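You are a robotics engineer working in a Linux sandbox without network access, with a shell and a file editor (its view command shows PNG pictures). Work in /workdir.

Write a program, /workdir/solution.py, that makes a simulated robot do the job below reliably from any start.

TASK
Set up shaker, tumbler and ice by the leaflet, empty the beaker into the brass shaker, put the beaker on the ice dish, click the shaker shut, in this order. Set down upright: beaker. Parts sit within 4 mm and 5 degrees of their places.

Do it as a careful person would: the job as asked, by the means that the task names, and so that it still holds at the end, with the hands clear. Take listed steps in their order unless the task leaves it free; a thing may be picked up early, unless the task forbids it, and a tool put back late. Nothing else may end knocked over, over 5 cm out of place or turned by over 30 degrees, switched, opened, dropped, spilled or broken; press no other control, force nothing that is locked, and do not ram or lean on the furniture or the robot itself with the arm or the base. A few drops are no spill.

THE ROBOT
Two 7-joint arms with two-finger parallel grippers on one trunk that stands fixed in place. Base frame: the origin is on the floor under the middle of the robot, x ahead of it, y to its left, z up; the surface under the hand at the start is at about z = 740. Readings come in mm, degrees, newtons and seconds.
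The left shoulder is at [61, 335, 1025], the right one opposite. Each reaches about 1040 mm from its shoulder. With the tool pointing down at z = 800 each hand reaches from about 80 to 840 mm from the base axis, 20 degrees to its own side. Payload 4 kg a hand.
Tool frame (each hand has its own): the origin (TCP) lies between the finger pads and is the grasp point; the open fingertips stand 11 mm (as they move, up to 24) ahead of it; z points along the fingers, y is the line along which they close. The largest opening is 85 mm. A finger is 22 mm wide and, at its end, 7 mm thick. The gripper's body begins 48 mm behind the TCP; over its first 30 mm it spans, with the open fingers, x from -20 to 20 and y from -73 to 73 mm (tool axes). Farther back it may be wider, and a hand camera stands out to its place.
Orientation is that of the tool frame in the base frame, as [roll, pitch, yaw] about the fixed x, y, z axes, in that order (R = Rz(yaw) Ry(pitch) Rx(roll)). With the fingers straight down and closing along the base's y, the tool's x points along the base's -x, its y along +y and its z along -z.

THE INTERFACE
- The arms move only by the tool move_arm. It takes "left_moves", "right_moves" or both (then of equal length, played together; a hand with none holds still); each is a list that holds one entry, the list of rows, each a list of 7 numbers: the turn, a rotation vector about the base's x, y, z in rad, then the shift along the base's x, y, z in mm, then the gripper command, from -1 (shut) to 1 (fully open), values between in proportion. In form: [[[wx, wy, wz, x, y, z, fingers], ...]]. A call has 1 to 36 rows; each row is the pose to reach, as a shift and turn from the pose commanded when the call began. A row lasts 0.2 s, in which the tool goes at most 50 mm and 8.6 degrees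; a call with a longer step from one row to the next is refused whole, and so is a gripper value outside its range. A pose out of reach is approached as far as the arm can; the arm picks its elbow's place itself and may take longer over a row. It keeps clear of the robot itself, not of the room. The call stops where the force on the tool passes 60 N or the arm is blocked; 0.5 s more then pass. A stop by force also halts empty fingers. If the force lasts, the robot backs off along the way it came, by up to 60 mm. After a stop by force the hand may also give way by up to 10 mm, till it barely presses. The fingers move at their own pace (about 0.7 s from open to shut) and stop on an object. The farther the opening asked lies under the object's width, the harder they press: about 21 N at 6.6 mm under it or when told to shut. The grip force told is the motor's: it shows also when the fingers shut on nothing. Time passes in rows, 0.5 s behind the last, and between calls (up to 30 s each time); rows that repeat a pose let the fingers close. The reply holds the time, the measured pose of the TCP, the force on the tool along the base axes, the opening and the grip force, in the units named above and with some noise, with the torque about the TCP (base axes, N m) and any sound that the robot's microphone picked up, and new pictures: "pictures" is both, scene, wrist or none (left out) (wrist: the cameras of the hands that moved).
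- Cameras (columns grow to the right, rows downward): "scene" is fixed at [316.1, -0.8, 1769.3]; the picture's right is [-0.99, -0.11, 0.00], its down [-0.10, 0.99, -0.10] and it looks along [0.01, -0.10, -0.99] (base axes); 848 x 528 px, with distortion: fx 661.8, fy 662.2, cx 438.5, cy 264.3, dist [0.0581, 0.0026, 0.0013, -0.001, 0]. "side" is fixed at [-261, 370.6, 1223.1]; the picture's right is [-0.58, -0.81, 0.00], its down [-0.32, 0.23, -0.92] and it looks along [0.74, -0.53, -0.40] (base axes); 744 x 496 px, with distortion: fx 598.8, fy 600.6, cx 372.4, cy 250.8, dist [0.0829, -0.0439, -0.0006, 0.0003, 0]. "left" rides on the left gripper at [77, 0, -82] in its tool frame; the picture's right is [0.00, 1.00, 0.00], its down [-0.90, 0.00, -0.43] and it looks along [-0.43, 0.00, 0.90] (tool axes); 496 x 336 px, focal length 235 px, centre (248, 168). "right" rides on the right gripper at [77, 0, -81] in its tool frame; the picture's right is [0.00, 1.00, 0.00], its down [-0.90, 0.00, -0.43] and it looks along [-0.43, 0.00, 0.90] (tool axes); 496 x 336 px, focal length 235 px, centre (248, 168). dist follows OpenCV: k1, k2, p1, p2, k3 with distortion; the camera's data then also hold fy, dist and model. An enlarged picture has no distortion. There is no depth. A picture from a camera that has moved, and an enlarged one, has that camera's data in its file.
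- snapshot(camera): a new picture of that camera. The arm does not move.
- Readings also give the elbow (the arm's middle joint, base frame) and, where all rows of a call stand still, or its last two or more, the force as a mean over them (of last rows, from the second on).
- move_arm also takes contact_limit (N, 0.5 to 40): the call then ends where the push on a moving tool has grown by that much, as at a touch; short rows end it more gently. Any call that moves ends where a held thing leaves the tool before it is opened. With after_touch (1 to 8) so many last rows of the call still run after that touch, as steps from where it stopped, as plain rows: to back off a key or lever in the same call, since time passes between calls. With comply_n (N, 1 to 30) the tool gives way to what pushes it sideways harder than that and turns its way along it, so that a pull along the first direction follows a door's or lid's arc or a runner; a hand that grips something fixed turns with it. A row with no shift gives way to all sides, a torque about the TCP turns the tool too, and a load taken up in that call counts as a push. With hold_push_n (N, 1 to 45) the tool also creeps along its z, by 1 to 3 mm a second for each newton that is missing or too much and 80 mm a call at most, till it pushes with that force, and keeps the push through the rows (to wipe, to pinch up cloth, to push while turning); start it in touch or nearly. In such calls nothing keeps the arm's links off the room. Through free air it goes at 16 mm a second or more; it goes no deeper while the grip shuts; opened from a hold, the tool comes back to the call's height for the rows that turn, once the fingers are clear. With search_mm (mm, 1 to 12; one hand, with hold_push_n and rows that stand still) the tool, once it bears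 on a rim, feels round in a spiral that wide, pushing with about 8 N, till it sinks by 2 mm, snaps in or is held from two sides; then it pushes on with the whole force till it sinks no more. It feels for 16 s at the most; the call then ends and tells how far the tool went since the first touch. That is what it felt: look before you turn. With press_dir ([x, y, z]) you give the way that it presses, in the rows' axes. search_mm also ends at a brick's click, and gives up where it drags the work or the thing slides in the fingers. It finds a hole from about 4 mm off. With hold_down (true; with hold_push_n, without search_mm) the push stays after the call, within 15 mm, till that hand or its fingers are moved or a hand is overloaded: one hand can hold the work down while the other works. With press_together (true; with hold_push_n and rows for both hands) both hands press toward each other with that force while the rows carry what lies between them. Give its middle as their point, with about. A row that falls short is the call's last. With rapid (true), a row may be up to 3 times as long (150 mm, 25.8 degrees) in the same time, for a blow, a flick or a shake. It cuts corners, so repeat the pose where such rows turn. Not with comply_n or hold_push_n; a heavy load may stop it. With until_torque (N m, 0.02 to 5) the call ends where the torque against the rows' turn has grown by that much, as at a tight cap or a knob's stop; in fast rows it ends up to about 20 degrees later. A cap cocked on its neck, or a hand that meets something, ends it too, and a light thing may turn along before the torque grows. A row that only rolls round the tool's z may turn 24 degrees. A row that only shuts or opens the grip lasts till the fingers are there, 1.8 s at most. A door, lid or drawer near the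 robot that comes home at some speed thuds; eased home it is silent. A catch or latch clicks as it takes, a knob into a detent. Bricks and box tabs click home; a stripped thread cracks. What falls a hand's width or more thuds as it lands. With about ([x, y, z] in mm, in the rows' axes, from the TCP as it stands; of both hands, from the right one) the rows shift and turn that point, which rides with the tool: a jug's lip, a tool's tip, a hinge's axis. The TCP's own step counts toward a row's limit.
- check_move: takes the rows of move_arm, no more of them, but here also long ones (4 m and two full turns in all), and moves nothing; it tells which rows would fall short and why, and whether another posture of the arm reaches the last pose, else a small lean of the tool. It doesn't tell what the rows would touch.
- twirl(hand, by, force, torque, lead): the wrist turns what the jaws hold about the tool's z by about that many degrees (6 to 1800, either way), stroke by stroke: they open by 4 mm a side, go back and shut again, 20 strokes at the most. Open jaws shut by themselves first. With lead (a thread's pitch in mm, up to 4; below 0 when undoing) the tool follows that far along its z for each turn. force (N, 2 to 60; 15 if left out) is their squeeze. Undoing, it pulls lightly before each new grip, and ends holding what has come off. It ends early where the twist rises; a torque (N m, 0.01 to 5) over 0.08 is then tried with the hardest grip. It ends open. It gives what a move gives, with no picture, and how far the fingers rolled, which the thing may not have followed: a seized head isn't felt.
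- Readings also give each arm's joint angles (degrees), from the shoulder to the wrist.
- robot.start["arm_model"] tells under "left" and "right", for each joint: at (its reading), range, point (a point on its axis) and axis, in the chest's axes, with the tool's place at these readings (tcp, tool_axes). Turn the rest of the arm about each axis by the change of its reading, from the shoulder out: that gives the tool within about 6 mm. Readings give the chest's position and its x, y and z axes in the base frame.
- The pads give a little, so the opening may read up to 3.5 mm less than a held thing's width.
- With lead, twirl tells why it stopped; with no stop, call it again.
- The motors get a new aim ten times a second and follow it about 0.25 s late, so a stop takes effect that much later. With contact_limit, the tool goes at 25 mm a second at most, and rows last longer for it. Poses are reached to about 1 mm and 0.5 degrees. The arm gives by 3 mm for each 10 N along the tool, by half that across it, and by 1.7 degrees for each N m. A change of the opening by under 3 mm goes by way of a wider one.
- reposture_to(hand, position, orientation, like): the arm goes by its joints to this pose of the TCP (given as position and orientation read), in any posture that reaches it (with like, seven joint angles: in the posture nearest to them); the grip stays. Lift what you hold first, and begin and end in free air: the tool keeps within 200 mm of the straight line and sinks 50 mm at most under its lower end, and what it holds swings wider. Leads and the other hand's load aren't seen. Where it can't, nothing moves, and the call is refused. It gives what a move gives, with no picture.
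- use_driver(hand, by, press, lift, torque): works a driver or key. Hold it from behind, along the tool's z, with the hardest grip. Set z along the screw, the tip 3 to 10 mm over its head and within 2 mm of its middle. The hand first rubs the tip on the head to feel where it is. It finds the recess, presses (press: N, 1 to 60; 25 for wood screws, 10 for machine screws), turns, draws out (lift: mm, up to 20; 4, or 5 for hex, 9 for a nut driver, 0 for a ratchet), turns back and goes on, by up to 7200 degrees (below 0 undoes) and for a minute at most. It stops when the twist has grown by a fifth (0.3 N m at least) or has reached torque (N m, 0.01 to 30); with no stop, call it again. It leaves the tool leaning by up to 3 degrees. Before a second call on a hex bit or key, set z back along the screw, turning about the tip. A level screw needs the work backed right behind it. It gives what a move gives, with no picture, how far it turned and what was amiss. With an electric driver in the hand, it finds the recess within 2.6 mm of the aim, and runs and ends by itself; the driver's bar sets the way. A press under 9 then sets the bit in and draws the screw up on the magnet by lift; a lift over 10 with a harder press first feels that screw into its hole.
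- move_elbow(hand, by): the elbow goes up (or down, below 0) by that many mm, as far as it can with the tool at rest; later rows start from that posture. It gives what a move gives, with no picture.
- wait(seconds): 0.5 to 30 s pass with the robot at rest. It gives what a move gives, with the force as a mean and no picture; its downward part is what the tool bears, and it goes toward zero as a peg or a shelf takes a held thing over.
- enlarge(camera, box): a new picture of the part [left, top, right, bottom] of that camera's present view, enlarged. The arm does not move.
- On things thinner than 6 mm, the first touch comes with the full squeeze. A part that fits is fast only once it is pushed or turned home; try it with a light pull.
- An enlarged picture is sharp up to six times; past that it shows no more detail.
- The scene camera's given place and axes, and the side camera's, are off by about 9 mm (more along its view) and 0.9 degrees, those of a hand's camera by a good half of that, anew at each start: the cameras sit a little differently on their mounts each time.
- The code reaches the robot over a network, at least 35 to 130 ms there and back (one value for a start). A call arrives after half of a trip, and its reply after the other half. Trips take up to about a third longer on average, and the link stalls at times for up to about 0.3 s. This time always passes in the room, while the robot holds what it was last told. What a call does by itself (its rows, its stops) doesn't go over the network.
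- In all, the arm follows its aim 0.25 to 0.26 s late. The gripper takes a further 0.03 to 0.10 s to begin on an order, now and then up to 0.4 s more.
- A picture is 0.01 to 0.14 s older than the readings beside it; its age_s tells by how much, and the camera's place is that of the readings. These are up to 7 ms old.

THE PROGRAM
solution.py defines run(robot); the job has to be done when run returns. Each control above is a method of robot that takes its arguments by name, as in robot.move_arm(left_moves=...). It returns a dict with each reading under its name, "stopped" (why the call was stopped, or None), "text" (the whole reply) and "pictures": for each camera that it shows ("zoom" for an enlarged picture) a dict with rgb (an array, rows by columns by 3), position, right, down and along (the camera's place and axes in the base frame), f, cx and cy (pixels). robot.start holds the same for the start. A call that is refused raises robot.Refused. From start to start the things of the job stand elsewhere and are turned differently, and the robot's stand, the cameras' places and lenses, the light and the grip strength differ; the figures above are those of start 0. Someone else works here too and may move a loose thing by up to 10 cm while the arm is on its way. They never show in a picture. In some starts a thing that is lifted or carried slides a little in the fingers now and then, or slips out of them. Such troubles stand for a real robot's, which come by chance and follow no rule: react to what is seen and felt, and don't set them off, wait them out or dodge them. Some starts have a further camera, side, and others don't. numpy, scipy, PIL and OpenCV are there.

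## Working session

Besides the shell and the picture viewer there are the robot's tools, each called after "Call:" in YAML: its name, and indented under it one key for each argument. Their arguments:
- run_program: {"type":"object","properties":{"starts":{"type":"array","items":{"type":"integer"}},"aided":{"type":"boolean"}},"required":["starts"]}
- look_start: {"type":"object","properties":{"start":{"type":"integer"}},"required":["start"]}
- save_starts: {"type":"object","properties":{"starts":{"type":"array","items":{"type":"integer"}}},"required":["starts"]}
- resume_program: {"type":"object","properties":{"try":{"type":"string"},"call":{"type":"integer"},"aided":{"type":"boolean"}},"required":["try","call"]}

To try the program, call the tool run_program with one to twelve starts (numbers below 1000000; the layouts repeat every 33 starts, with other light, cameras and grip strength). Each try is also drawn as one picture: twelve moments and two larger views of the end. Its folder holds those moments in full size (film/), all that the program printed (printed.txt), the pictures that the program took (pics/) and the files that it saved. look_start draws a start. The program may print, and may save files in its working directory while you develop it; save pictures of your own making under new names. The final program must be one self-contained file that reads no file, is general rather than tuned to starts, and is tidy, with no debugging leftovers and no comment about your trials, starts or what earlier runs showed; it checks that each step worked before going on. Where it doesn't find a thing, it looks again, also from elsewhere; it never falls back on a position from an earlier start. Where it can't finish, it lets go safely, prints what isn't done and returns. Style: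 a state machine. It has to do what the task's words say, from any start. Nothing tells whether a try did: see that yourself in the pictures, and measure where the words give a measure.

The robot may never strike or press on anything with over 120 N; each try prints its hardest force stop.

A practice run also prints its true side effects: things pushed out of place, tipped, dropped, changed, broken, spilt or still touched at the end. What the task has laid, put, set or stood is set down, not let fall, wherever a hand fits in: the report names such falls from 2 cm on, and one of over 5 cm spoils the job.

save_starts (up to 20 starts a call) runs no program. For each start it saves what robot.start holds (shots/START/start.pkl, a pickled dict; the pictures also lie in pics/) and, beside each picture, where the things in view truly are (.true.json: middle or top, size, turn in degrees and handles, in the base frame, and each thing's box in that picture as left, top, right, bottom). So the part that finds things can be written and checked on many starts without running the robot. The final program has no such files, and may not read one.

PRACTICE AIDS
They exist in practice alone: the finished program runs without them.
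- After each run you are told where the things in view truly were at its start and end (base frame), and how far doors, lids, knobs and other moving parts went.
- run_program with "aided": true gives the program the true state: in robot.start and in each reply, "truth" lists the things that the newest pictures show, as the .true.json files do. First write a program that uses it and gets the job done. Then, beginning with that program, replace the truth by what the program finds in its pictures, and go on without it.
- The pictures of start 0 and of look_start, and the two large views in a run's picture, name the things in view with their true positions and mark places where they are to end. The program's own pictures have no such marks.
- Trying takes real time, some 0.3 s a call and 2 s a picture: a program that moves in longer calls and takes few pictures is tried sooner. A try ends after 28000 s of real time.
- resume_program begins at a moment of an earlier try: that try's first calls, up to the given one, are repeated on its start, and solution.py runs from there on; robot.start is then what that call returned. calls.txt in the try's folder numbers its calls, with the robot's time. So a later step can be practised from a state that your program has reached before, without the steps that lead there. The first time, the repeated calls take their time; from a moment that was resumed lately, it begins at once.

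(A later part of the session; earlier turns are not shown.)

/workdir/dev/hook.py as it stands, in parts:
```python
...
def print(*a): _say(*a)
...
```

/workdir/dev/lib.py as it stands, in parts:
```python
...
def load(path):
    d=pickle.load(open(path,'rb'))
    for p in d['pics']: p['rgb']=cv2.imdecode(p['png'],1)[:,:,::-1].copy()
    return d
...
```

```bash
cd /workdir && cat src/00_head.py src/10_arm.py
```

```text
"""Sets up a cocktail shaker by its leaflet, fills it from the beaker and clicks it shut.

Lengths are in mm, angles in degrees, forces in N; places are in the robot's base frame.
"""
from itertools import islice, product

import cv2
import numpy as np
from scipy.spatial.transform import Rotation

UP = np.array([0.0, 0.0, 1.0])
HANDS = ("left", "right")
TABLE = 740.0
FULL_OPENING = 85.0
WRIST = 310.0
MOST_ROWS = 36


class Trouble(Exception):
    """A step did not work out."""


# ---------------------------------------------------------------- geometry

def unit(v):
    v = np.asarray(v, float)
    return v / np.maximum(np.linalg.norm(v, axis=-1, keepdims=True), 1e-12)


def level(azimuth):
    """The level unit vector at this azimuth."""
    a = np.radians(azimuth)
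    return np.array([np.cos(a), np.sin(a), 0.0])


def azimuth_of(v):
    return float(np.degrees(np.arctan2(v[1], v[0])))


def angle_between(a, b):
    return float(np.degrees(np.arccos(np.clip(unit(a) @ unit(b), -1, 1))))


def wrap(angle, period=360.0):
    return (angle + period / 2) % period - period / 2


def turn(axis, angle):
    return Rotation.from_rotvec(unit(axis) * np.radians(angle)).as_matrix()


def rotvec(R):
    return Rotation.from_matrix(R).as_rotvec()


def swing(a, b):
    """The least turn that takes direction a to direction b."""
    axis = np.cross(a, b)
    if np.linalg.norm(axis) < 1e-9:
        return np.eye(3) if np.dot(a, b) > 0 else turn(np.cross(a, [0.3, 0.5, 0.8]), 180)
    return turn(axis, angle_between(a, b))


class Pose:
    """A place p and an orientation R."""

    def __init__(self, p=(0, 0, 0), R=None):
        self.p = np.array(p, float)
        self.R = np.eye(3) if R is None else np.array(R, float)

    def __matmul__(self, other):
        return Pose(self.p + self.R @ other.p, self.R @ other.R)

    def __call__(self, points):
        return np.asarray(points, float) @ self.R.T + self.p

    def local(self, points):
        return (np.asarray(points, float) - self.p) @ self.R

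    def inverse(self):
        return Pose(-self.R.T @ self.p, self.R.T)

    def shifted(self, by):
        return Pose(self.p + by, self.R)

    def at_height(self, z):
        return Pose([self.p[0], self.p[1], z], self.R)

    def turned(self, R, about):
        return Pose(about + R @ (self.p - about), R @ self.R)

    def towards(self, other, part):
        step = Rotation.from_rotvec(part * rotvec(other.R @ self.R.T)).as_matrix()
        return Pose(self.p + part * (other.p - self.p), step @ self.R)

    def gap(self, other):
        """Distance and angle to the other pose."""
        angle = np.degrees(np.linalg.norm(rotvec(other.R @ self.R.T)))
        return float(np.linalg.norm(other.p - self.p)), float(angle)

    @property
    def axis(self):
        return self.R[:, 2]

    @property
    def tilt(self):
        return angle_between(self.axis, UP)

    @property
    def yaw(self):
        return azimuth_of(self.R[:, 0])


def about_z(yaw):
    return Pose(R=turn(UP, yaw))


def tool_axes(heading, lean=0.0):
    """Fingers down with the camera on the heading's side; lean swings them out that way."""
    h, t = level(heading), np.radians(lean)
    x, z = h * np.cos(t) + UP * np.sin(t), h * np.sin(t) - UP * np.cos(t)
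    return np.column_stack([x, np.cross(z, x), z])


# ---------------------------------------------------------------- the arms

class Kinematics:
    """One arm's joints, worked out for many postures at once."""

    EASY = np.array([0.0, 15.0, 0.0, 85.0, 0.0, 80.0, 0.0])

    def __init__(self, model, chest):
        self.at = np.array(model["at"], float)
        self.low, self.high = np.array(model["range"], float).T
        self.points = np.array(model["point"], float) + chest
        self.axes = unit(model["axis"])
        self.tcp = np.array(model["tcp"], float) + chest
        self.tool = np.array(model["tool_axes"], float).T
        self.cross = np.array([np.cross(np.eye(3), a) for a in self.axes])
        self.shoulder = self.points[1]

    def forward(self, q):
        """Tool places, tool axes, joint points and joint axes."""
        d = np.radians(q - self.at)
        R, t = np.tile(np.eye(3), (len(q), 1, 1)), np.zeros((len(q), 3))
        points, axes = [], []
        for i, K in enumerate(self.cross):
            points.append(R @ self.points[i] + t)
            axes.append(R @ self.axes[i])
            s, c = np.sin(d[:, i, None, None]), np.cos(d[:, i, None, None])
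            R = R @ (np.eye(3) + s * K + (1 - c) * (K @ K))
            t = points[-1] - R @ self.points[i]
        return R @ self.tcp + t, R @ self.tool, np.stack(points, 1), np.stack(axes, 1)

    def solve(self, q, p, R, rounds):
        """Postures near q for the tool poses (p, R), and by how much they miss."""
        middle, half = (self.high + self.low) / 2, (self.high - self.low) / 2
        for k in range(rounds + 1):
            tcp, tool, points, axes = self.forward(q)
            twist = Rotation.from_matrix(R @ tool.transpose(0, 2, 1)).as_rotvec()
            error = np.hstack([(p - tcp) / 300, twist])
            if k == rounds:
                return q, 300 * np.linalg.norm(error, axis=1)
            lever = np.cross(axes, tcp[:, None] - points) / 300
            J = np.concatenate([lever, axes], 2).transpose(0, 2, 1)
            Jt = J.transpose(0, 2, 1)
            pull = -0.4 * ((q - middle) / half) ** 5
            pull[:, :3] += np.cross(axes[:, :3], points[:, 3:4] - points[:, :3])[:, :, 2] / 3000
            rest = error - (J @ pull[:, :, None])[:, :, 0]
            step = pull + (Jt @ np.linalg.solve(J @ Jt + 4e-4 * np.eye(6), rest[:, :, None]))[:, :, 0]
            step /= np.maximum(1, np.abs(step).max(1, keepdims=True) / 0.35)
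            q = np.clip(q + np.degrees(step), self.low, self.high)

    def margin(self, q, miss):
        """Degrees left to the nearest joint's end; below zero where the pose is missed."""
        room = np.minimum(q - self.low, self.high - q)
        room[:, 3] = np.minimum(q[:, 3] - 14, 2 * (self.high[3] - q[:, 3]))
        room[:, 5] = np.minimum(room[:, 5], np.abs(q[:, 5]) + 3)
        return np.where(miss < 6, room.min(1), -miss)

    def follow(self, q, paths):
        """Runs along equally long lists of poses; gives last postures and least margins."""
        q = np.broadcast_to(q, (len(paths), 7)).astype(float)
        least = np.full(len(paths), np.inf)
        p0, R0 = self.forward(q)[:2]
        for k in range(len(paths[0])):
            p1, R1 = np.array([a[k].p for a in paths]), np.array([a[k].R for a in paths])
            twist = Rotation.from_matrix(R1 @ R0.transpose(0, 2, 1)).as_rotvec()
            far = max(np.linalg.norm(p1 - p0, axis=1).max() / 80, np.linalg.norm(twist, axis=1).max() / 0.3)
            steps = int(far) + 1
            for part in np.arange(1, steps + 1) / steps:
                R = Rotation.from_rotvec(part * twist).as_matrix() @ R0
                q, miss = self.solve(q, p0 + part * (p1 - p0), R, 4)
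                least = np.minimum(least, self.margin(q, miss))
            p0, R0 = p1, R1
        return q, least

    def easy_postures(self, poses):
        """For each pose the posture with the elbow up and the joints unwound, and its margin."""
        p, R = np.array([a.p for a in poses]), np.array([a.R for a in poses])
        q = np.tile(self.EASY, (len(poses), 1))
        out = p - WRIST * R[:, :, 2] - self.shoulder
        q[:, 0] = np.clip(np.degrees(np.arctan2(out[:, 1], out[:, 0])), -110, 110) * self.axes[0, 2]
        q, miss = self.solve(q, p, R, 30)
        return q, self.margin(q, miss)


class Arm:
    """Moves one arm through poses given in the base frame; wall is the y of the wall on the robot's right."""

    def __init__(self, link, side):
        self.link, self.side = link, side
        self.sign = 1 if side == "left" else -1
        start = link.robot.start
        self.kinematics = Kinematics(start["arm_model"][side], np.array(start["chest position"], float))
        self.aim, self.opening, self.wall = self.pose, FULL_OPENING, -np.inf

    def read(self, name):
        return np.array(self.link.reply[f"{self.side}_{name}"], float)

    @property
    def pose(self):
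        R = Rotation.from_euler("xyz", self.read("orientation"), degrees=True).as_matrix()
        return Pose(self.read("position"), R)

    @property
    def joints(self):
        return self.read("joint angles")

    @property
    def width(self):
        return float(self.read("grip_width"))

    @property
    def elbow_room(self):
        return self.read("elbow")[1] - self.wall

    def outward(self, point):
        """The azimuth at which the point lies from the shoulder."""
        return azimuth_of(point - self.kinematics.shoulder)

    def allowing_for_sag(self, pose):
        """What to aim at so that the tool gets to the pose, going by how it misses its present aim."""
        return Pose(pose.p + self.aim.p - self.pose.p, self.aim.R @ self.pose.R.T @ pose.R)

    def rows(self, poses):
        fingers = float(np.clip(2 * self.opening / FULL_OPENING - 1, -1, 1))
        rows = [[*map(float, rotvec(a.R @ self.aim.R.T)), *map(float, a.p - self.aim.p), fingers] for a in poses]
        return {f"{self.side}_moves": [rows]}

    def reaches(self, poses):
        """Whether the robot itself finds all these poses in reach, one after the other."""
        return "every row is in reach" in self.link.call("check_move", **self.rows(poses))["text"]

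    def play(self, poses, **options):
        """One call with a row for each pose; tells why it stopped, if it did."""
        stopped = self.link.call("move_arm", **self.rows(poses), **options)["stopped"]
        distance, angle = self.pose.gap(poses[-1])
        if distance > (20 if "contact_limit" in options else 8) or angle > 4:
            stopped = stopped or "the arm fell short"
        self.aim = self.pose if stopped else poses[-1]
        return stopped

    def move(self, *way, speed=220.0, spin=40.0, gently=False, rest=0, **options):
        """Goes along straight lines through the poses; gently, it eases in and out."""
        corners = [self.aim, *way]
        gaps = np.array([a.gap(b) for a, b in zip(corners, corners[1:])])
        times = np.concatenate([[0], np.cumsum(np.maximum(gaps[:, 0] / speed, gaps[:, 1] / spin) + 1e-6)])
        count = int(np.ceil(times[-1] / 0.2)) + (3 if gently else 0)
        pace = np.ones(count)
        if gently:
            pace = np.minimum(1, np.minimum(np.arange(1, count + 1), np.arange(count, 0, -1)) / 4)
        poses = []
        for t in times[-1] * np.cumsum(pace) / pace.sum():
            k = min(np.searchsorted(times, t), len(way)) - 1
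            poses.append(corners[k].towards(corners[k + 1], min(1, (t - times[k]) / (times[k + 1] - times[k]))))
        poses += [way[-1]] * rest
        stopped = None
        while poses and not stopped:
            count, room = MOST_ROWS if options else self.rows_at_once(poses[:MOST_ROWS]), self.elbow_room
            stopped, poses = self.play(poses[:count], **options), poses[count:]
            if self.elbow_room < 210 and not stopped and not options:
                self.link.call("move_elbow", hand=self.side, by=120)
                stopped = "the elbow is too near the wall" if self.elbow_room < min(room, 100) else None
        return stopped

    def rows_at_once(self, poses):
        """All that a call takes; or just a few, where the elbow, which picks its own way, may swing out to the wall."""
        ways = (poses[:len(poses) // 2 + 1], poses)
        postures = np.vstack([self.kinematics.follow(self.joints, [way[::-3][::-1]])[0] for way in ways])
        foreseen = self.kinematics.forward(postures)[2][:, 3, 1].min() - self.wall
        return MOST_ROWS if min(foreseen, self.elbow_room) > 250 else max(1, int(self.elbow_room - 70) // 65)

    def set_fingers(self, opening):
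        self.opening = opening
        self.play([self.aim])

    def reposture(self, pose, like):
        angles = Rotation.from_matrix(pose.R).as_euler("xyz", degrees=True)
        try:
            self.link.call("reposture_to", hand=self.side, position=pose.p.tolist(),
                           orientation=angles.tolist(), like=[float(a) for a in like])
        except self.link.robot.Refused:
            return False
        self.aim = self.pose
        return self.pose.gap(pose)[0] < 10


class Link:
    """Calls the robot, keeps its newest readings and counts the clicks it hears."""

    def __init__(self, robot):
        self.robot, self.reply, self.clicks = robot, robot.start, 0

    def call(self, name, **arguments):
        reply = getattr(self.robot, name)(**arguments)
        self.reply = {**self.reply, **reply}
        sounds = [line for line in reply.get("text", "").splitlines() if "heard" in line]
        self.clicks += any("snap" in line or "click" in line for line in sounds)
        return reply
```

```bash
cd /workdir && cat > dev/u50.py <<'EOF'
import pickle,sys,glob,numpy as np,os
r=glob.glob(f'runs/{sys.argv[1]}*')[0]; a,b=int(sys.argv[2]),int(sys.argv[3])
L=pickle.load(open(r+'/log.pkl','rb')); ck=L.get('ck',[])
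for i,(n,k,x) in enumerate(L['log']):
    if not a<=i+1<=b: continue
    st=[q for q in ck if q[0]<=i]
    s=f"#{i+1} {st[-1][1]}({st[-1][2]}) {n} "
    if isinstance(x,dict):
        side='left' if 'left_moves' in k else 'right'
        s+=f"t={x.get('clock')} {side} {x.get(side+'_position')} F={x.get(side+'_wrist_force')} {str(x.get('stopped'))[:30]} "
        for t in x.get('truth') or []:
            if t['name'] in('brass shaker',) or ('cube' in t['name'] and t['centre'][2]>779) or 'strainer' in t['name'] or 'lid' in t['name']:
                s+=f"\n      {t['name'][:12]} {t['centre']} {t.get('turn')} {t.get('tilt','')}"
    print(s)
EOF
python3 dev/u50.py 047_start314 373 380; python3 - <<'EOF'
import pickle
L=pickle.load(open('/workdir/runs/047_start314/log.pkl','rb'))
x=L['log'][375][2]
for t in x['truth']: print(t)
print(x['text'][:900])
EOF
```

```text
#373 carry(lid) enlarge t=None right None F=None None 
      brass shaker [470.0, -72.0, 817.0] None 0
      big ice cube [471.0, -72.0, 780.0] None 0
      big ice cube [469.0, -173.0, 784.0] None 90
      big ice cube [471.0, -71.0, 817.0] None 0
      strainer ins [469.0, -71.0, 882.0] None 0
      domed shaker [467.0, -76.0, 942.0] None 1
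#374 let_down(lid) move_arm t=534.5 right [468.8, -71.4, 950.2] F=[0.4, -0.3, -0.5] None 
      brass shaker [470.0, -72.0, 817.0] None 0
      big ice cube [471.0, -72.0, 780.0] None 0
      big ice cube [469.0, -173.0, 784.0] None 90
      big ice cube [471.0, -71.0, 817.0] None 0
      strainer ins [469.0, -71.0, 882.0] None 0
      domed shaker [470.0, -72.0, 917.0] None 0
#375 let_down(lid) move_arm t=535.7 right [468.6, -71.8, 942.7] F=[0.6, -0.2, -0.9] None 
      brass shaker [470.0, -72.0, 817.0] None 0
      big ice cube [471.0, -72.0, 780.0] None 0
      big ice cube [469.0, -173.0, 784.0] None 90
      big ice cube [471.0, -71.0, 817.0] None 0
      strainer ins [469.0, -71.0, 882.0] None 0
      domed shaker [470.0, -72.0, 909.0] None 0
#376 let_down(lid) move_arm t=538.5 right [467.8, -70.8, 931.4] F=[1.2, -0.2, -0.5] stopped in row 11 (right hand) 
      brass shaker [470.0, -71.0, 817.0] None 0
      big ice cube [475.0, -73.0, 780.0] None 0
      big ice cube [469.0, -173.0, 784.0] None 90
      big ice cube [475.0, -72.0, 817.0] None 0
      strainer ins [469.0, -71.0, 882.0] None 0
      domed shaker [469.0, -71.0, 898.0] None 0
#377 let_down(lid) move_arm t=541.8 right [468.4, -71.1, 929.9] F=[-0.6, -0.9, 1.3] stopped in row 13 (right hand) 
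      brass shaker [470.0, -71.0, 817.0] None 0
      big ice cube [475.0, -73.0, 780.0] None 0
      big ice cube [469.0, -172.0, 784.0] None 90
      big ice cube [475.0, -72.0, 817.0] None 0
      strainer ins [469.0, -71.0, 882.0] None 0
      domed shaker [470.0, -71.0, 896.0] None 0
#378 let_down(lid) move_arm t=542.6 right [468.3, -70.8, 930.0] F=[1.2, -1.2, 0.2] None 
      brass shaker [470.0, -71.0, 817.0] None 0
      big ice cube [475.0, -73.0, 781.0] None 0
      big ice cube [469.0, -172.0, 784.0] None 90
      big ice cube [475.0, -72.0, 818.0] None 0
      strainer ins [469.0, -71.0, 882.0] None 0
      domed shaker [470.0, -71.0, 897.0] None 0
#379 release(lid) move_arm t=543.5 right [467.7, -70.8, 929.8] F=[-0.3, -0.2, -0.4] None 
      brass shaker [470.0, -71.0, 817.0] None 0
      big ice cube [475.0, -73.0, 780.0] None 0
      big ice cube [469.0, -172.0, 784.0] None 90
      big ice cube [475.0, -72.0, 817.0] None 0
      strainer ins [469.0, -71.0, 882.0] None 0
      domed shaker [470.0, -71.0, 896.0] None 0
#380 release(lid) move_arm t=545.5 right [465.8, -71.6, 1001.3] F=[-0.4, 0.5, 0.1] None 
      brass shaker [470.0, -71.0, 817.0] None 0
      big ice cube [475.0, -73.0, 780.0] None 0
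      big ice cube [469.0, -172.0, 784.0] None 90
      big ice cube [475.0, -72.0, 817.0] None 0
      strainer ins [469.0, -71.0, 882.0] None 0
      domed shaker [470.0, -71.0, 896.0] None 0
{'name': 'brass shaker', 'centre': [470.0, -71.0, 817.0], 'size': [82.0, 82.0, 118.0], 'yaw': -77.0, 'tilt': 0, 'foot_top_z': [758.0, 876.0]}
{'name': 'low tumbler', 'centre': [469.0, -173.0, 794.0], 'size': [66.0, 66.0, 72.0], 'yaw': 90.0, 'tilt': 0, 'foot_top_z': [758.0, 830.0]}
{'name': 'big ice cube', 'centre': [475.0, -73.0, 780.0], 'size': [37.0, 37.0, 37.0], 'yaw': -1.0, 'tilt': 0, 'foot_top_z': [762.0, 799.0]}
{'name': 'big ice cube', 'centre': [469.0, -173.0, 784.0], 'size': [37.0, 37.0, 37.0], 'yaw': 0.0, 'tilt': 90, 'foot_top_z': [766.0, 803.0]}
{'name': 'big ice cube', 'centre': [475.0, -72.0, 817.0], 'size': [37.0, 37.0, 37.0], 'yaw': 0.0, 'tilt': 0, 'foot_top_z': [799.0, 836.0]}
{'name': 'beaker', 'centre': [427.0, 190.0, 810.0], 'size': [58.0, 58.0, 112.0], 'yaw': -103.0, 'tilt': 0, 'foot_top_z': [754.0, 866.0]}
{'name': 'ice dish', 'centre': [425.0, 190.0, 754.0], 'size': [190.0, 78.0, 9.0], 'yaw': -82.0, 'tilt': 0, 'foot_top_z': [750.0, 759.0]}
{'name': 'strainer insert', 'centre': [469.0, -71.0, 882.0], 'size': [82.0, 82.0, 27.0], 'yaw': 81.0, 'tilt': 0, 'foot_top_z': [868.0, 895.0]}
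{'name': 'domed shaker lid', 'centre': [469.0, -71.0, 898.0], 'size': [89.0, 89.0, 58.0], 'yaw': 177.0, 'tilt': 0, 'foot_top_z': [868.0, 927.0]}
{'name': 'shaker cap', 'centre': [319.0, -419.0, 752.0], 'size': [47.0, 47.0, 24.0], 'yaw': -5.0, 'tilt': 0, 'foot_top_z': [740.0, 764.0]}
{'name': 'slate stand', 'centre': [468.0, -120.0, 760.0], 'size': [200.0, 100.0, 20.0], 'yaw': -90.0, 'tilt': 0, 'foot_top_z': [750.0, 770.0]}
{'name': 'shaker board', 'centre': [468.0, -120.0, 745.0], 'size': [660.0, 210.0, 10.0], 'yaw': -90.0, 'tilt': 0, 'foot_top_z': [740.0, 750.0]}
{'name': 'leaflet', 'centre': [781.0, -4.0, 873.0], 'size': [420.0, 193.0, 265.0], 'yaw': -92.0, 'tilt': 0, 'foot_top_z': [740.0, 1005.0]}
clock: 538.5
left_position: [369.2, 614.7, 1045.1]
left_orientation: [-179.9, 0.2, 41.9]
left_wrist_force: [0.1, 0.6, 0.2]
left_moment: [-0.02, 0.01, 0.03]
left_grip_width: 85.2
left_grasp_force: 0.0
left_joint angles: [-62.0, 18.2, -26.6, 87.0, 8.4, 77.0, -7.3]
left_elbow: [116.9, 448.5, 1426.1]
right_position: [467.8, -70.8, 931.4]
right_orientation: [179.9, -0.4, 0.1]
right_wrist_force: [1.2, -0.2, -0.5]
right_moment: [-0.03, -0.01, -0.01]
right_grip_width: 39.6
right_grasp_force: 30.7
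right_joint angles: [62.7, 35.3, 49.3, 90.7, -28.2, 66.8, -7.4]
right_elbow: [180.8, -115.2, 1365.4]
right joints allow a turn about the tool's z of: [200.0, -260.0]
chest position: [0.1, -0.0, 1024.9]
chest axes: [[1.0, 0.0, 0.0], [0.0, 1.0, 0.0], [0.0, 0.0, 1.0]]
stopped in row 11 (right hand): the force on the tool changed by as much as was asked; the commanded pose now lies on the row's line, as far
```

```bash
cd /workdir && cat src/50_plan.py src/60_hand.py
```

```text
# ---------------------------------------------------------------- planning

class Hold:
    """How a kind of thing is held: the opening on approach, the width held, and the grips.

    A grip is the hand's lean from above towards the side, the TCP's height over the thing's foot,
    how far the TCP stays short of the thing's axis, and what that grip costs. A rim is pinched to one side.
    """

    def __init__(self, opening, width, yaws, grips, sides=(0,)):
        self.opening, self.width, self.yaws = opening, width, np.arange(0, 360, yaws)
        self.grips = [(Pose(UP * height, tool_axes(0, lean)) @ Pose([0, side, -short]), cost)
                      for (lean, height, short, cost), side in product(grips, sides)]


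HOLDS = {
    "shaker": Hold(85, 76, 15, [(70, 62, 4, 0), (80, 60, 0, 0.7), (60, 76, 7, 1), (85, 66, 0, 1.2), (90, 72, 0, 2)]),
    "tumbler": Hold(85, 65, 15, [(0, 47, 0, 0), (20, 50, 0, 1), (-12, 48, 0, 1), (40, 48, 0, 2.5), (68, 48, 0, 4)]),
    "cube": Hold(52, 37, 90, [(0, 47, 0, 0)]),
    "dish": Hold(85, 78, 180, [(0, 18.5, 0, 0), (25, 21, 0, 1), (-15, 20, 0, 1)]),
    "beaker": Hold(85, 56, 15, [(65, 62, 0, 0), (78, 64, 0, 0.7), (52, 68, 0, 1)]),
    "strainer": Hold(36, 16, 15, [(0, 35, 0, 0), (18, 22, 15, 1.5), (-15, 22, 15, 1.5)]),
    "lid": Hold(62, 40, 15, [(0, 62, 0, 0), (18, 50, 14, 1.5), (-15, 50, 14, 1.5)]),
    "cap": Hold(66, 46.5, 15, [(0, 27, 0, 0), (0, 32, 0, 1), (18, 16, 14, 1.5), (-15, 16, 14, 1.5)]),
}
# Grips that turn a thing by a quarter turn or more: the hand comes in leaning one way, and leaves leaning the other.
RIGHTING_HOLDS = {
    "tumbler": Hold(85, 64, 15, [(55, 42, 6, 0), (-35, 42, 6, 0)]),
    "strainer": Hold(85, 81, 15, [(-96, 8, 6, 0), (116, 8, 6, 0), (-86, 8, 6, 0), (106, 8, 6, 0)]),
    "lid": Hold(62, 40, 15, [(-55, 56, 14, 0), (-65, 55, 14, 0), (70, 55, 14, 0), (80, 54, 14, 0),
                             (102, 54, 12, 0), (-102, 54, 12, 0)]),
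    "cap": Hold(66, 46.5, 15, [(55, 17.5, 13, 0), (-35, 17, 13, 0), (-125, 6.5, 13, 0), (145, 6.5, 13, 0)]),
}
LID_BY_ITS_RIM = Hold(26, 5, 15, [(180, -14, 0, 0)], sides=(42, -42))
HALF_WAY_TILTS = {"tumbler": 87, "strainer": 61, "lid": 117, "cap": 90}
STAND_OFF = 70.0


def has_fallen(thing):
    return thing.kind in RIGHTING_HOLDS and thing.pose.tilt > 60


def hold_for(thing):
    if thing.kind == "lid" and thing.pose.tilt > 150:
        return LID_BY_ITS_RIM
    return (RIGHTING_HOLDS if has_fallen(thing) else HOLDS)[thing.kind]


def backed_off(tool, distance=STAND_OFF):
    return tool @ Pose(-distance * UP)


def between_pads(pose, meant):
    """A thing's pose in the tool frame once the pads have centred it and squared it up as it was meant to be."""
    sway = np.degrees(rotvec(pose.R @ meant.R.T)[1])
    return Pose([pose.p[0], meant.p[1], pose.p[2]], turn([0, 1, 0], sway) @ meant.R)


class Body:
    """The hand at some opening, with the thing it holds, whose pose is in the tool frame."""

    FAR = 70.0

    def __init__(self, opening, held=None):
        self.centres, self.radii = hand_body(opening)
        if held:
            skin = held.pose(held.shape.skin())
            self.centres, self.radii = np.vstack([self.centres, skin]), np.append(self.radii, np.zeros(len(skin)))

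    def gaps(self, poses, things):
        """For each pose the gap to the table and to each of the things."""
        points = np.array([pose(self.centres) for pose in poses])
        gaps = [(points[..., 2] - self.radii).min(1) - TABLE]
        for thing in things:
            near = np.linalg.norm(points - thing.centre, axis=-1) - self.radii < thing.size + self.FAR
            distance = np.full(near.shape, np.inf)
            distance[near] = thing.distance(points[near])
            gaps.append((distance - self.radii).min(1))
        return np.minimum(np.transpose(gaps), self.FAR)

    def crowding(self, poses, things):
        """For each pose a cost that grows as the hand gets nearer to things, and is endless where it touches."""
        gaps = self.gaps(poses, things)
        return np.where(gaps.min(1) < 1, np.inf, (40 / (np.maximum(gaps, 0) + 2) ** 1.5).sum(1))


def strain(arm, poses, postures, margins):
    """A cost for postures near a joint's end, wound up, drawn in, or reaching over to the other side."""
    wrists = np.array([backed_off(pose, WRIST).p for pose in poses])
    wound = (((postures - Kinematics.EASY) / [250, 150, 120, 150, 120, 150, 130]) ** 2).sum(1)
    drawn_in = np.clip((8 - postures[:, 1]) / 10, 0, 1)
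    across = np.maximum(0, -arm.sign * wrists[:, 1]) / 120
    at_trunk = (wrists[:, 0] < 200) & (np.abs(wrists[:, 1]) < 260)
    return np.where((margins < 4) | at_trunk, np.inf, (np.maximum(0, 28 - margins) / 10) ** 2 + wound + drawn_in + across)


def effort(arm, poses):
    return strain(arm, poses, *arm.kinematics.easy_postures(poses))


def heading_of(tool):
    return azimuth_of(tool.R[:, 1]) + 90


def crossing(start, end, count, long_way=False):
    """Poses on the line from start to end, turning about the vertical the short or the long way round."""
    spin = wrap(heading_of(end) - heading_of(start))
    spin -= np.copysign(360, spin) * long_way
    unspun = Pose(end.p, turn(UP, -spin) @ end.R)
    between = [(part, start.towards(unspun, part)) for part in np.linspace(0, 1, count)]
    return [Pose(pose.p, turn(UP, spin * part) @ pose.R) for part, pose in between]


def raised(pose, height):
    return pose.at_height(max(height, pose.p[2]))


def route(body, start, end, things, long_way, room):
    """The lowest way from start to end that goes up, over and down and leaves that much room to the things."""
    count = int(max(start.gap(end)[0] / 20, 30 if long_way else start.gap(end)[1] / 10)) + 2
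    for height in np.arange(end.p[2], max(end.p[2] + 1, 1160), 20):
        ends = raised(start, height), raised(end, height)
        if body.gaps(crossing(*ends, count, long_way), things).min() > room:
            return crossing(*ends, 9, long_way) + [end]
    return None


# The beaker's tips: up to just before the drink flows, and then one for each row. The flow starts briskly,
# as a trickle would run down the outer wall, and goes on slowly, as a gush would shift the ice.
TIPS_BEFORE = (0, 12, 24)
TIPS_POURING = (26, 30, 36, 42, 48, 53.5, 57.5, 60, *np.linspace(62, 92, 23), 95, 99, 104, 110, 115)
TIPS = TIPS_BEFORE + (36, 48, 60, 69, 75, 81, 87, 94, 102, 110, 115)
LIP_INSET = 25.0


def pouring_way(shaker, held, yaw, direction, gap, tips=TIPS):
    """Tool poses that tip the held beaker in a direction, its lip over the shaker and its wall a gap off the rim."""
    ahead, beaker = level(direction), held.shape
    mouth = shaker.pose(UP * shaker.shape.height)
    way = []
    for tip in tips:
        t = np.radians(max(tip, 1))
        over = np.clip((gap + LIP_INSET * np.cos(t)) / np.sin(t), gap, beaker.height + 25)
        lip = mouth + (LIP_INSET - shaker.shape.radius) * ahead + over * UP
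        upright = Pose(lip - beaker.radius * ahead - beaker.height * UP, turn(UP, yaw))
        way.append(upright.turned(tilted(tip, direction), lip) @ held.pose.inverse())
    return way


def kind_of(name):
    return name.split()[0]


class Scene:
    """The things on the table, by name, where they were last seen."""

    def __init__(self):
        self.things, self.beaker_full = {}, True

    def __getitem__(self, name):
        return self.things[name]

    def others(self, *names):
        return [thing for name, thing in self.things.items() if name not in names]

    def free_place(self, name, near, within=240, room=55):
        """The nearest level place that leaves that much room round the thing; the dish is only shifted a little."""
        stand, shape = self["stand"].pose, SHAPES[kind_of(name)]
        within, room, margin = (42, 4, 16) if name == "dish" else (within, room, shape.radius + 6)
        loose, skin = self.others(name, "board"), shape.skin()
        shifts = [np.array([x, y, 0.0]) for x, y in product(range(-within, within + 1, 6), repeat=2)]
        for shift in sorted((a for a in shifts if np.linalg.norm(a) <= within), key=np.linalg.norm):
            pose = Pose(near.p + shift, turn(UP, near.yaw))
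            pose = pose.at_height(ground(pose.p, [self["board"]])[0])
            in_reach = (np.abs(stand.local(pose.p)[:2]) < (420, 160)).all()
            nearby = (other for other in loose if np.linalg.norm(other.centre - pose.p) < other.size + 2 * shape.radius + room)
            if in_reach and all(other.distance(pose(skin)).min() > room for other in nearby):
                if stays_level(shape, pose, self.others(name), margin):
                    return pose
        return None


# ---------------------------------------------------------------- a hand with its camera

class Hand:
    """Moves clear of the scene's things, looks at them, and plans how to take them and set them down."""

    def __init__(self, link, side, scene):
        self.arm, self.scene = Arm(link, side), scene
        self.mount = Pose()
        self.first_view = self.view(link.robot.start["pictures"][side], 7)
        self.camera = self.arm.pose.inverse() @ self.first_view.told
        self.hold, self.held, self.parked, self.tangled = None, None, False, False

    # moving

    @property
    def body(self):
        return Body(self.hold.width if self.held else self.arm.opening, self.held)

    @property
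    def holds(self):
        return self.held is not None and self.arm.width > self.hold.width - 9

    @property
    def holds_full_beaker(self):
        return self.held is not None and self.held.kind == "beaker" and self.scene.beaker_full

    def move(self, *way, **options):
        """Moves; gives whether a touch that was asked for ended the move. Any other stop is trouble."""
        stopped = self.arm.move(*way, **options)
        if self.held and not self.holds:
            raise Trouble(f"the {self.held.kind} slipped out of the fingers")
        if stopped and not ("contact_limit" in options and "force" in stopped):
            self.tangled = True
            raise Trouble(stopped)
        return bool(stopped)

    def way_to(self, goal, slack=np.inf, room=22):
        """A clear way that the arm can follow, to end within slack of its easiest posture; or None."""
        kinematics, fits = self.arm.kinematics, []
        easy = kinematics.easy_postures([goal])[0][0]
        for long_way in (False, True):
            way = route(self.body, self.arm.aim, goal, self.scene.others(), long_way, room)
            if way:
                (posture,), (margin,) = kinematics.follow(self.arm.joints, [way])
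                off = np.abs(posture - easy)
                off[[0, 2]] *= min(1, abs(posture[1]) / 20)
                if margin > 2 and off.max() < slack:
                    fits.append((off.max() + 60 * long_way, way))
        return next((way for _, way in sorted(fits, key=lambda fit: fit[0]) if self.arm.reaches(way)), None)

    def aloft(self, azimuth, heading):
        """A pose with the fingers down, high above the things, off the wall and at an easy distance from the shoulder."""
        arm = self.arm
        x, y, _ = arm.kinematics.shoulder + 420 * level(arm.sign * np.clip(arm.sign * azimuth, -45, 70))
        return Pose([x, max(y, arm.wall + 170), TABLE + 305], tool_axes(heading))

    def untangle(self, goal):
        """Goes by the joints, high above the things, into the posture that suits the goal."""
        arm, kinematics = self.arm, self.arm.kinematics
        here, there = (self.aloft(arm.outward(backed_off(pose, WRIST).p), heading_of(pose)) for pose in (arm.aim, goal))
        arm.move(raised(arm.aim, TABLE + 230), here)
        if arm.pose.p[2] < TABLE + 270:
            arm.move(raised(arm.aim, TABLE + 305))
        if arm.pose.p[2] < TABLE + 240 and self.body.gaps(crossing(arm.aim, here, 20), self.scene.others()).min() > 8:
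            arm.move(here)
        if arm.pose.p[2] < TABLE + 240:
            raise Trouble("the arm cannot rise")
        like = kinematics.follow(kinematics.easy_postures([goal])[0], [[there]])[0]
        place, axes = kinematics.forward(like)[:2]
        if not arm.reposture(Pose(place[0], axes[0]), like[0]):
            for pose in (here, there):
                arm.reposture(pose, kinematics.easy_postures([pose])[0][0])
        self.tangled = False

    def travel(self, goal):
        """Goes to a pose over the things; the beaker is kept upright, and carried gently while it is full."""
        beaker, full = self.held is not None and self.held.kind == "beaker", self.holds_full_beaker
        way = self.way_to(goal) if beaker else None if self.tangled else self.way_to(goal, 75)
        self.parked = False
        if way is None and not full:
            self.untangle(goal)
            way = self.way_to(goal)
        way = way or self.way_to(goal, room=8)
        if way is None:
            raise Trouble("there is no clear way")
        self.move(*way, **({"speed": 110, "spin": 25} if full else {}), gently=self.held is not None, rest=1)

    def park(self):
        if not self.parked:
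            self.travel(self.aloft(42 * self.arm.sign, 42 * self.arm.sign))
            self.parked = True

    # looking

    def view(self, picture, margin=2.5):
        view = View(picture, self.mount)
        view.hidden = finger_mask(view, self.arm.pose, self.arm.width, margin)
        return view

    def enlarged(self, left, top, width, height):
        box = [int(left), int(top), int(left + width), int(top + height)]
        return self.arm.link.call("enlarge", camera=self.arm.side, box=box)["pictures"]["zoom"]

    def wide_picture(self):
        """All that the camera sees, put together from four enlarged quarters."""
        height, width = np.array(self.first_view.rgb.shape[:2]) // 2
        tiles = [[self.enlarged(x, y, width, height) for x in (0, width)] for y in (0, height)]
        return dict(tiles[0][0], rgb=np.vstack([np.hstack([tile["rgb"] for tile in row]) for row in tiles]))

    def close_view(self, point, radius):
        """An enlarged view of the ball round a point."""
        lens, full = self.first_view, np.array(self.first_view.rgb.shape[1::-1], float)
        seen = (self.arm.pose @ self.camera @ self.mount).local(point)
        depth = max(seen[2], 40)
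        size = full * np.clip(2 * lens.f * radius / depth / full[1], 0.2, 1)
        corner = np.clip(lens.centre + lens.f * seen[:2] / depth - size / 2, 0, full - size)
        return self.view(self.enlarged(*corner, *size))

    def look_from(self, target, heading, lean, distance):
        """Brings the camera as near to that viewpoint as is comfortable."""
        choices = []
        for more_lean, farther, turned in product((0, -8, 8, 16, -16, 28), (0, -40, 40, 90), (0, -25, 25, -60, 60)):
            R = tool_axes(heading + turned, lean + more_lean)
            eye = target - (distance + farther) * R @ unit([-0.2, 0, 1])
            choices.append((abs(more_lean) / 8 + abs(farther) / 64 + abs(turned) / 24, Pose(eye - R @ self.camera.p, R)))
        costs, poses = zip(*choices)
        tight = self.body.gaps(poses, self.scene.others()).min(1) < 25
        costs = np.array(costs) + np.where(tight, np.inf, 0.5 * effort(self.arm, poses))
        if not np.isfinite(costs.min()):
            raise Trouble("there is no place to look from")
        self.travel(poses[int(costs.argmin())])

    def look_round(self, target, viewpoints, radius=None):
        """Views of a place from (heading, lean, distance), with headings counted from the arm's own way out.

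        A viewpoint that cannot be reached is left out, as long as there is another one.
        """
        views = []
        for k, (heading, lean, distance) in enumerate(viewpoints):
            try:
                self.look_from(target, self.arm.outward(target) + heading * self.arm.sign, lean, distance)
            except Trouble:
                if not views and k == len(viewpoints) - 1:
                    raise
            else:
                views.append(self.close_view(target, radius) if radius else self.view(self.wide_picture(), 7))
        return views

    def calibrate(self, views, rough):
        """Sets the camera's mount right by views of the stand; gives the stand's pose."""
        fits = []
        for pose, yaw in product((guess_stand(views)[1], rough), (0, 180)):
            self.mount.p, self.mount.R = np.zeros(3), np.eye(3)
            fits.append((*fit_mount(SHAPES["stand"], pose @ about_z(yaw), views), self.mount.p, self.mount.R))
        pose, score, self.mount.p, self.mount.R = best_fit(fits)
        if score < 0.4:
            raise Trouble("the stand is not seen well")
        return pose

    def recognise(self, thing, others):
        """The thing as seen from here, with a low score if it is no longer about where it was."""
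        views = [self.close_view(thing.centre, min(thing.size, 100) + 14)]
        seen = Thing(thing.kind, *fit_pose(thing.shape, thing.pose, views, 5, opaque(others), LEVEL))
        seen.score *= 1 if thing.shape.clear or thing.shape.by_warmth else looks_right(seen, views)
        return seen

    def fit_held(self, view, sway):
        """The held thing where the view shows it; it may have slid on the pads, and swayed by some degrees."""
        held, fits = self.held, [Thing(self.held.kind, self.held.pose, 0.0)]
        down = unit(-self.arm.pose.R[2] * [1, 0, 1])
        pads = np.array([(x, 0, fingertip(self.arm.width) - z) for x in (-10, 0, 10) for z in range(0, 40, 5)])
        for sunk, aside in product(range(-6, 31, 6), range(-12, 13, 6)):
            guess = held.pose.shifted(sunk * down + aside * np.cross(down, [0, 1, 0]))
            fit = Thing(held.kind, *fit_pose(CLOSE_SHAPES[held.kind], guess, [view], 5, freedom=[4, 2, 4, 0.01, sway, 0.01]))
            if fit.distance(pads).min() < 0:
                fits.append(fit)
        return max(fits, key=lambda fit: fit.score - 0.0015 * np.linalg.norm(fit.centre - held.centre))

    def look_at_held(self):
        """Measures how the thing sits in the fingers; gives the view, whose camera is in the tool frame.

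        The pads keep a cube square, and the drink's weight keeps the beaker upright.
        Reflections hide a small sway of the tumbler, so only a plain one is believed.
        """
        held, tool = self.held, self.arm.pose
        view = self.close_view(tool(held.centre), held.size + 8)
        view.told = tool.inverse() @ view.told
        seen = self.fit_held(view, 0.01 if held.kind == "cube" or self.holds_full_beaker else 5)
        if held.kind == "tumbler":
            steady = self.fit_held(view, 0.01)
            seen = seen if seen.pose.gap(held.pose)[1] > 4.5 and seen.score > steady.score + 0.04 else steady
        self.held = seen if seen.score > 0.33 else Thing(held.kind, held.pose, 0.0)
        return view

    def look_past_held(self, base, spot):
        """The base that the held thing is over, as this hand sees it round the spot."""
        views = [self.close_view(spot, min(base.shape.radius, 90) + 12)]
        hiding = opaque([Thing(self.held.kind, self.arm.pose @ self.held.pose)])
        seen = Thing(base.kind, *fit_pose(base.shape, base.pose, views, 4, hiding, LEVEL_UNTURNED))
        return seen if seen.score > 0.33 and seen.pose.gap(base.pose)[0] < 4 else Thing(base.kind, base.pose, seen.score)

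    def is_over(self, dish):
        """Whether the dish shows grey through the held beaker and round it."""
        view = self.close_view(dish.centre, 100)
        floor = dish.pose([(x, y, Dish.FLOOR) for x, y in product(range(-80, 81, 8), range(-28, 29, 7))])
        shown = view.colours(floor)[0]
        return not shown.any() or grey_share(floor[shown], [view], 0.14) > 0.17

    # planning

    def rate(self, poses, hold, things, lift):
        """The cost of opening or closing the hand at each pose, and of coming and going there."""
        wide, shut = Body(hold.opening), Body(hold.width)
        costs = wide.crowding(poses, things) + shut.crowding(poses, things)
        for distance in (0.4 * STAND_OFF, STAND_OFF):
            costs += wide.crowding([backed_off(pose, distance) for pose in poses], things) / 2
        for stage in (poses, [backed_off(pose) for pose in poses], [pose.shifted(lift * UP) for pose in poses]):
            free = np.flatnonzero(np.isfinite(costs))
            if len(free):
                costs[free] += effort(self.arm, [stage[k] for k in free]) / 3
        return costs

    def ways_to_take(self, name, thing, targets):
        """Ways to bring the thing of that name to one of the targets, as (cost, grip in the thing's frame, target)."""
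        hold, ways = hold_for(thing), []
        for grip, cost in hold.grips:
            grips = [about_z(yaw) @ grip for yaw in hold.yaws]
            picks = [thing.pose @ grip for grip in grips]
            taking = self.rate(picks, hold, self.scene.others(name), 70)
            for target in targets if np.isfinite(taking).any() else ():
                places = [target.tool(grip.inverse(), hold.width) for grip in grips]
                setting = self.rate(places, hold, self.scene.others(name, *target.entered), target.lift)
                for pick, grip, first in zip(picks, grips, taking):
                    turns = np.array([pick.gap(place)[1] for place in places]) / 120
                    ways.append((cost + first + (setting + turns).min(), grip, target))
        return [way for way in ways if np.isfinite(way[0])]

    def yaw_to_set_down(self, target):
        """How the held thing is best turned about its axis when it is set down at the target."""
        hold, slack = self.hold, 10 if self.held.kind == "dish" else 4
        places = [target.tool(self.held.pose @ about_z(yaw), hold.width).shifted(slack * UP) for yaw in hold.yaws]
        costs = self.rate(places, hold, self.scene.others(*target.entered), target.lift)
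        costs += np.array([self.arm.aim.gap(place)[1] for place in places]) / 120
        if not np.isfinite(costs.min()):
            raise Trouble(f"there is no room to set the {self.held.kind} down")
        return hold.yaws[int(costs.argmin())]

    def ways_to_pour(self, held, start, joints):
        """Ways to pour a beaker held like that into the shaker, as the arguments of pouring_way, the easiest first."""
        shaker, bare, choices = self.scene["shaker"], Body(HOLDS["beaker"].width), []
        own = heading_of(held.pose.inverse())
        for aside in (0, -30, 30, -55, 55, -75, 75, -90, 90):
            clear = (gap for gap in range(14, 48, 4)
                     if bare.gaps(pouring_way(shaker, held, -own, aside, gap), [shaker]).min() > 8)
            choices += [(heading - own, heading + aside, gap) for gap in islice(clear, 1) for heading in range(0, 360, 15)]
        ways = [pouring_way(shaker, held, *choice) for choice in choices]
        costs = np.array([gap / 8 + start.gap(way[0])[1] / 90 for (_, _, gap), way in zip(choices, ways)])
        start = raised(start, ways[0][0].p[2])
        postures, margins = self.arm.kinematics.follow(joints, [crossing(start, way[0], 4) + way for way in ways])
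        costs += strain(self.arm, [way[-1] for way in ways], postures, margins)
        laden, others = Body(HOLDS["beaker"].width, held), self.scene.others("shaker", "beaker")
        for k in np.flatnonzero(np.isfinite(costs)):
            gap = laden.gaps(ways[k], others).min()
            costs[k] += 20 / gap if gap > 7 else np.inf
        return [choices[k] for k in np.argsort(costs) if np.isfinite(costs[k])]

    def could_pour(self, grip):
        pick = self.scene["beaker"].pose @ grip
        joints = self.arm.kinematics.easy_postures([pick])[0][0]
        return len(self.ways_to_pour(Thing("beaker", grip.inverse()), pick, joints)) > 2


class Target:
    """Where a thing is to be set down, and how far above that its foot may meet a rim.

    A cube is let go where the fingertips get no deeper into the vessel, at the height deepest.
    """

    def __init__(self, pose, rim=5.0, deepest=-np.inf, entered=()):
        self.pose, self.rim, self.deepest, self.entered = pose, rim, deepest, entered
        self.lift = rim + 40

    def tool(self, held, width):
        """The tool's pose at letting go of a thing that has the pose held in the tool frame."""
        return raised(self.pose @ held.inverse(), self.deepest + fingertip(width))
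```

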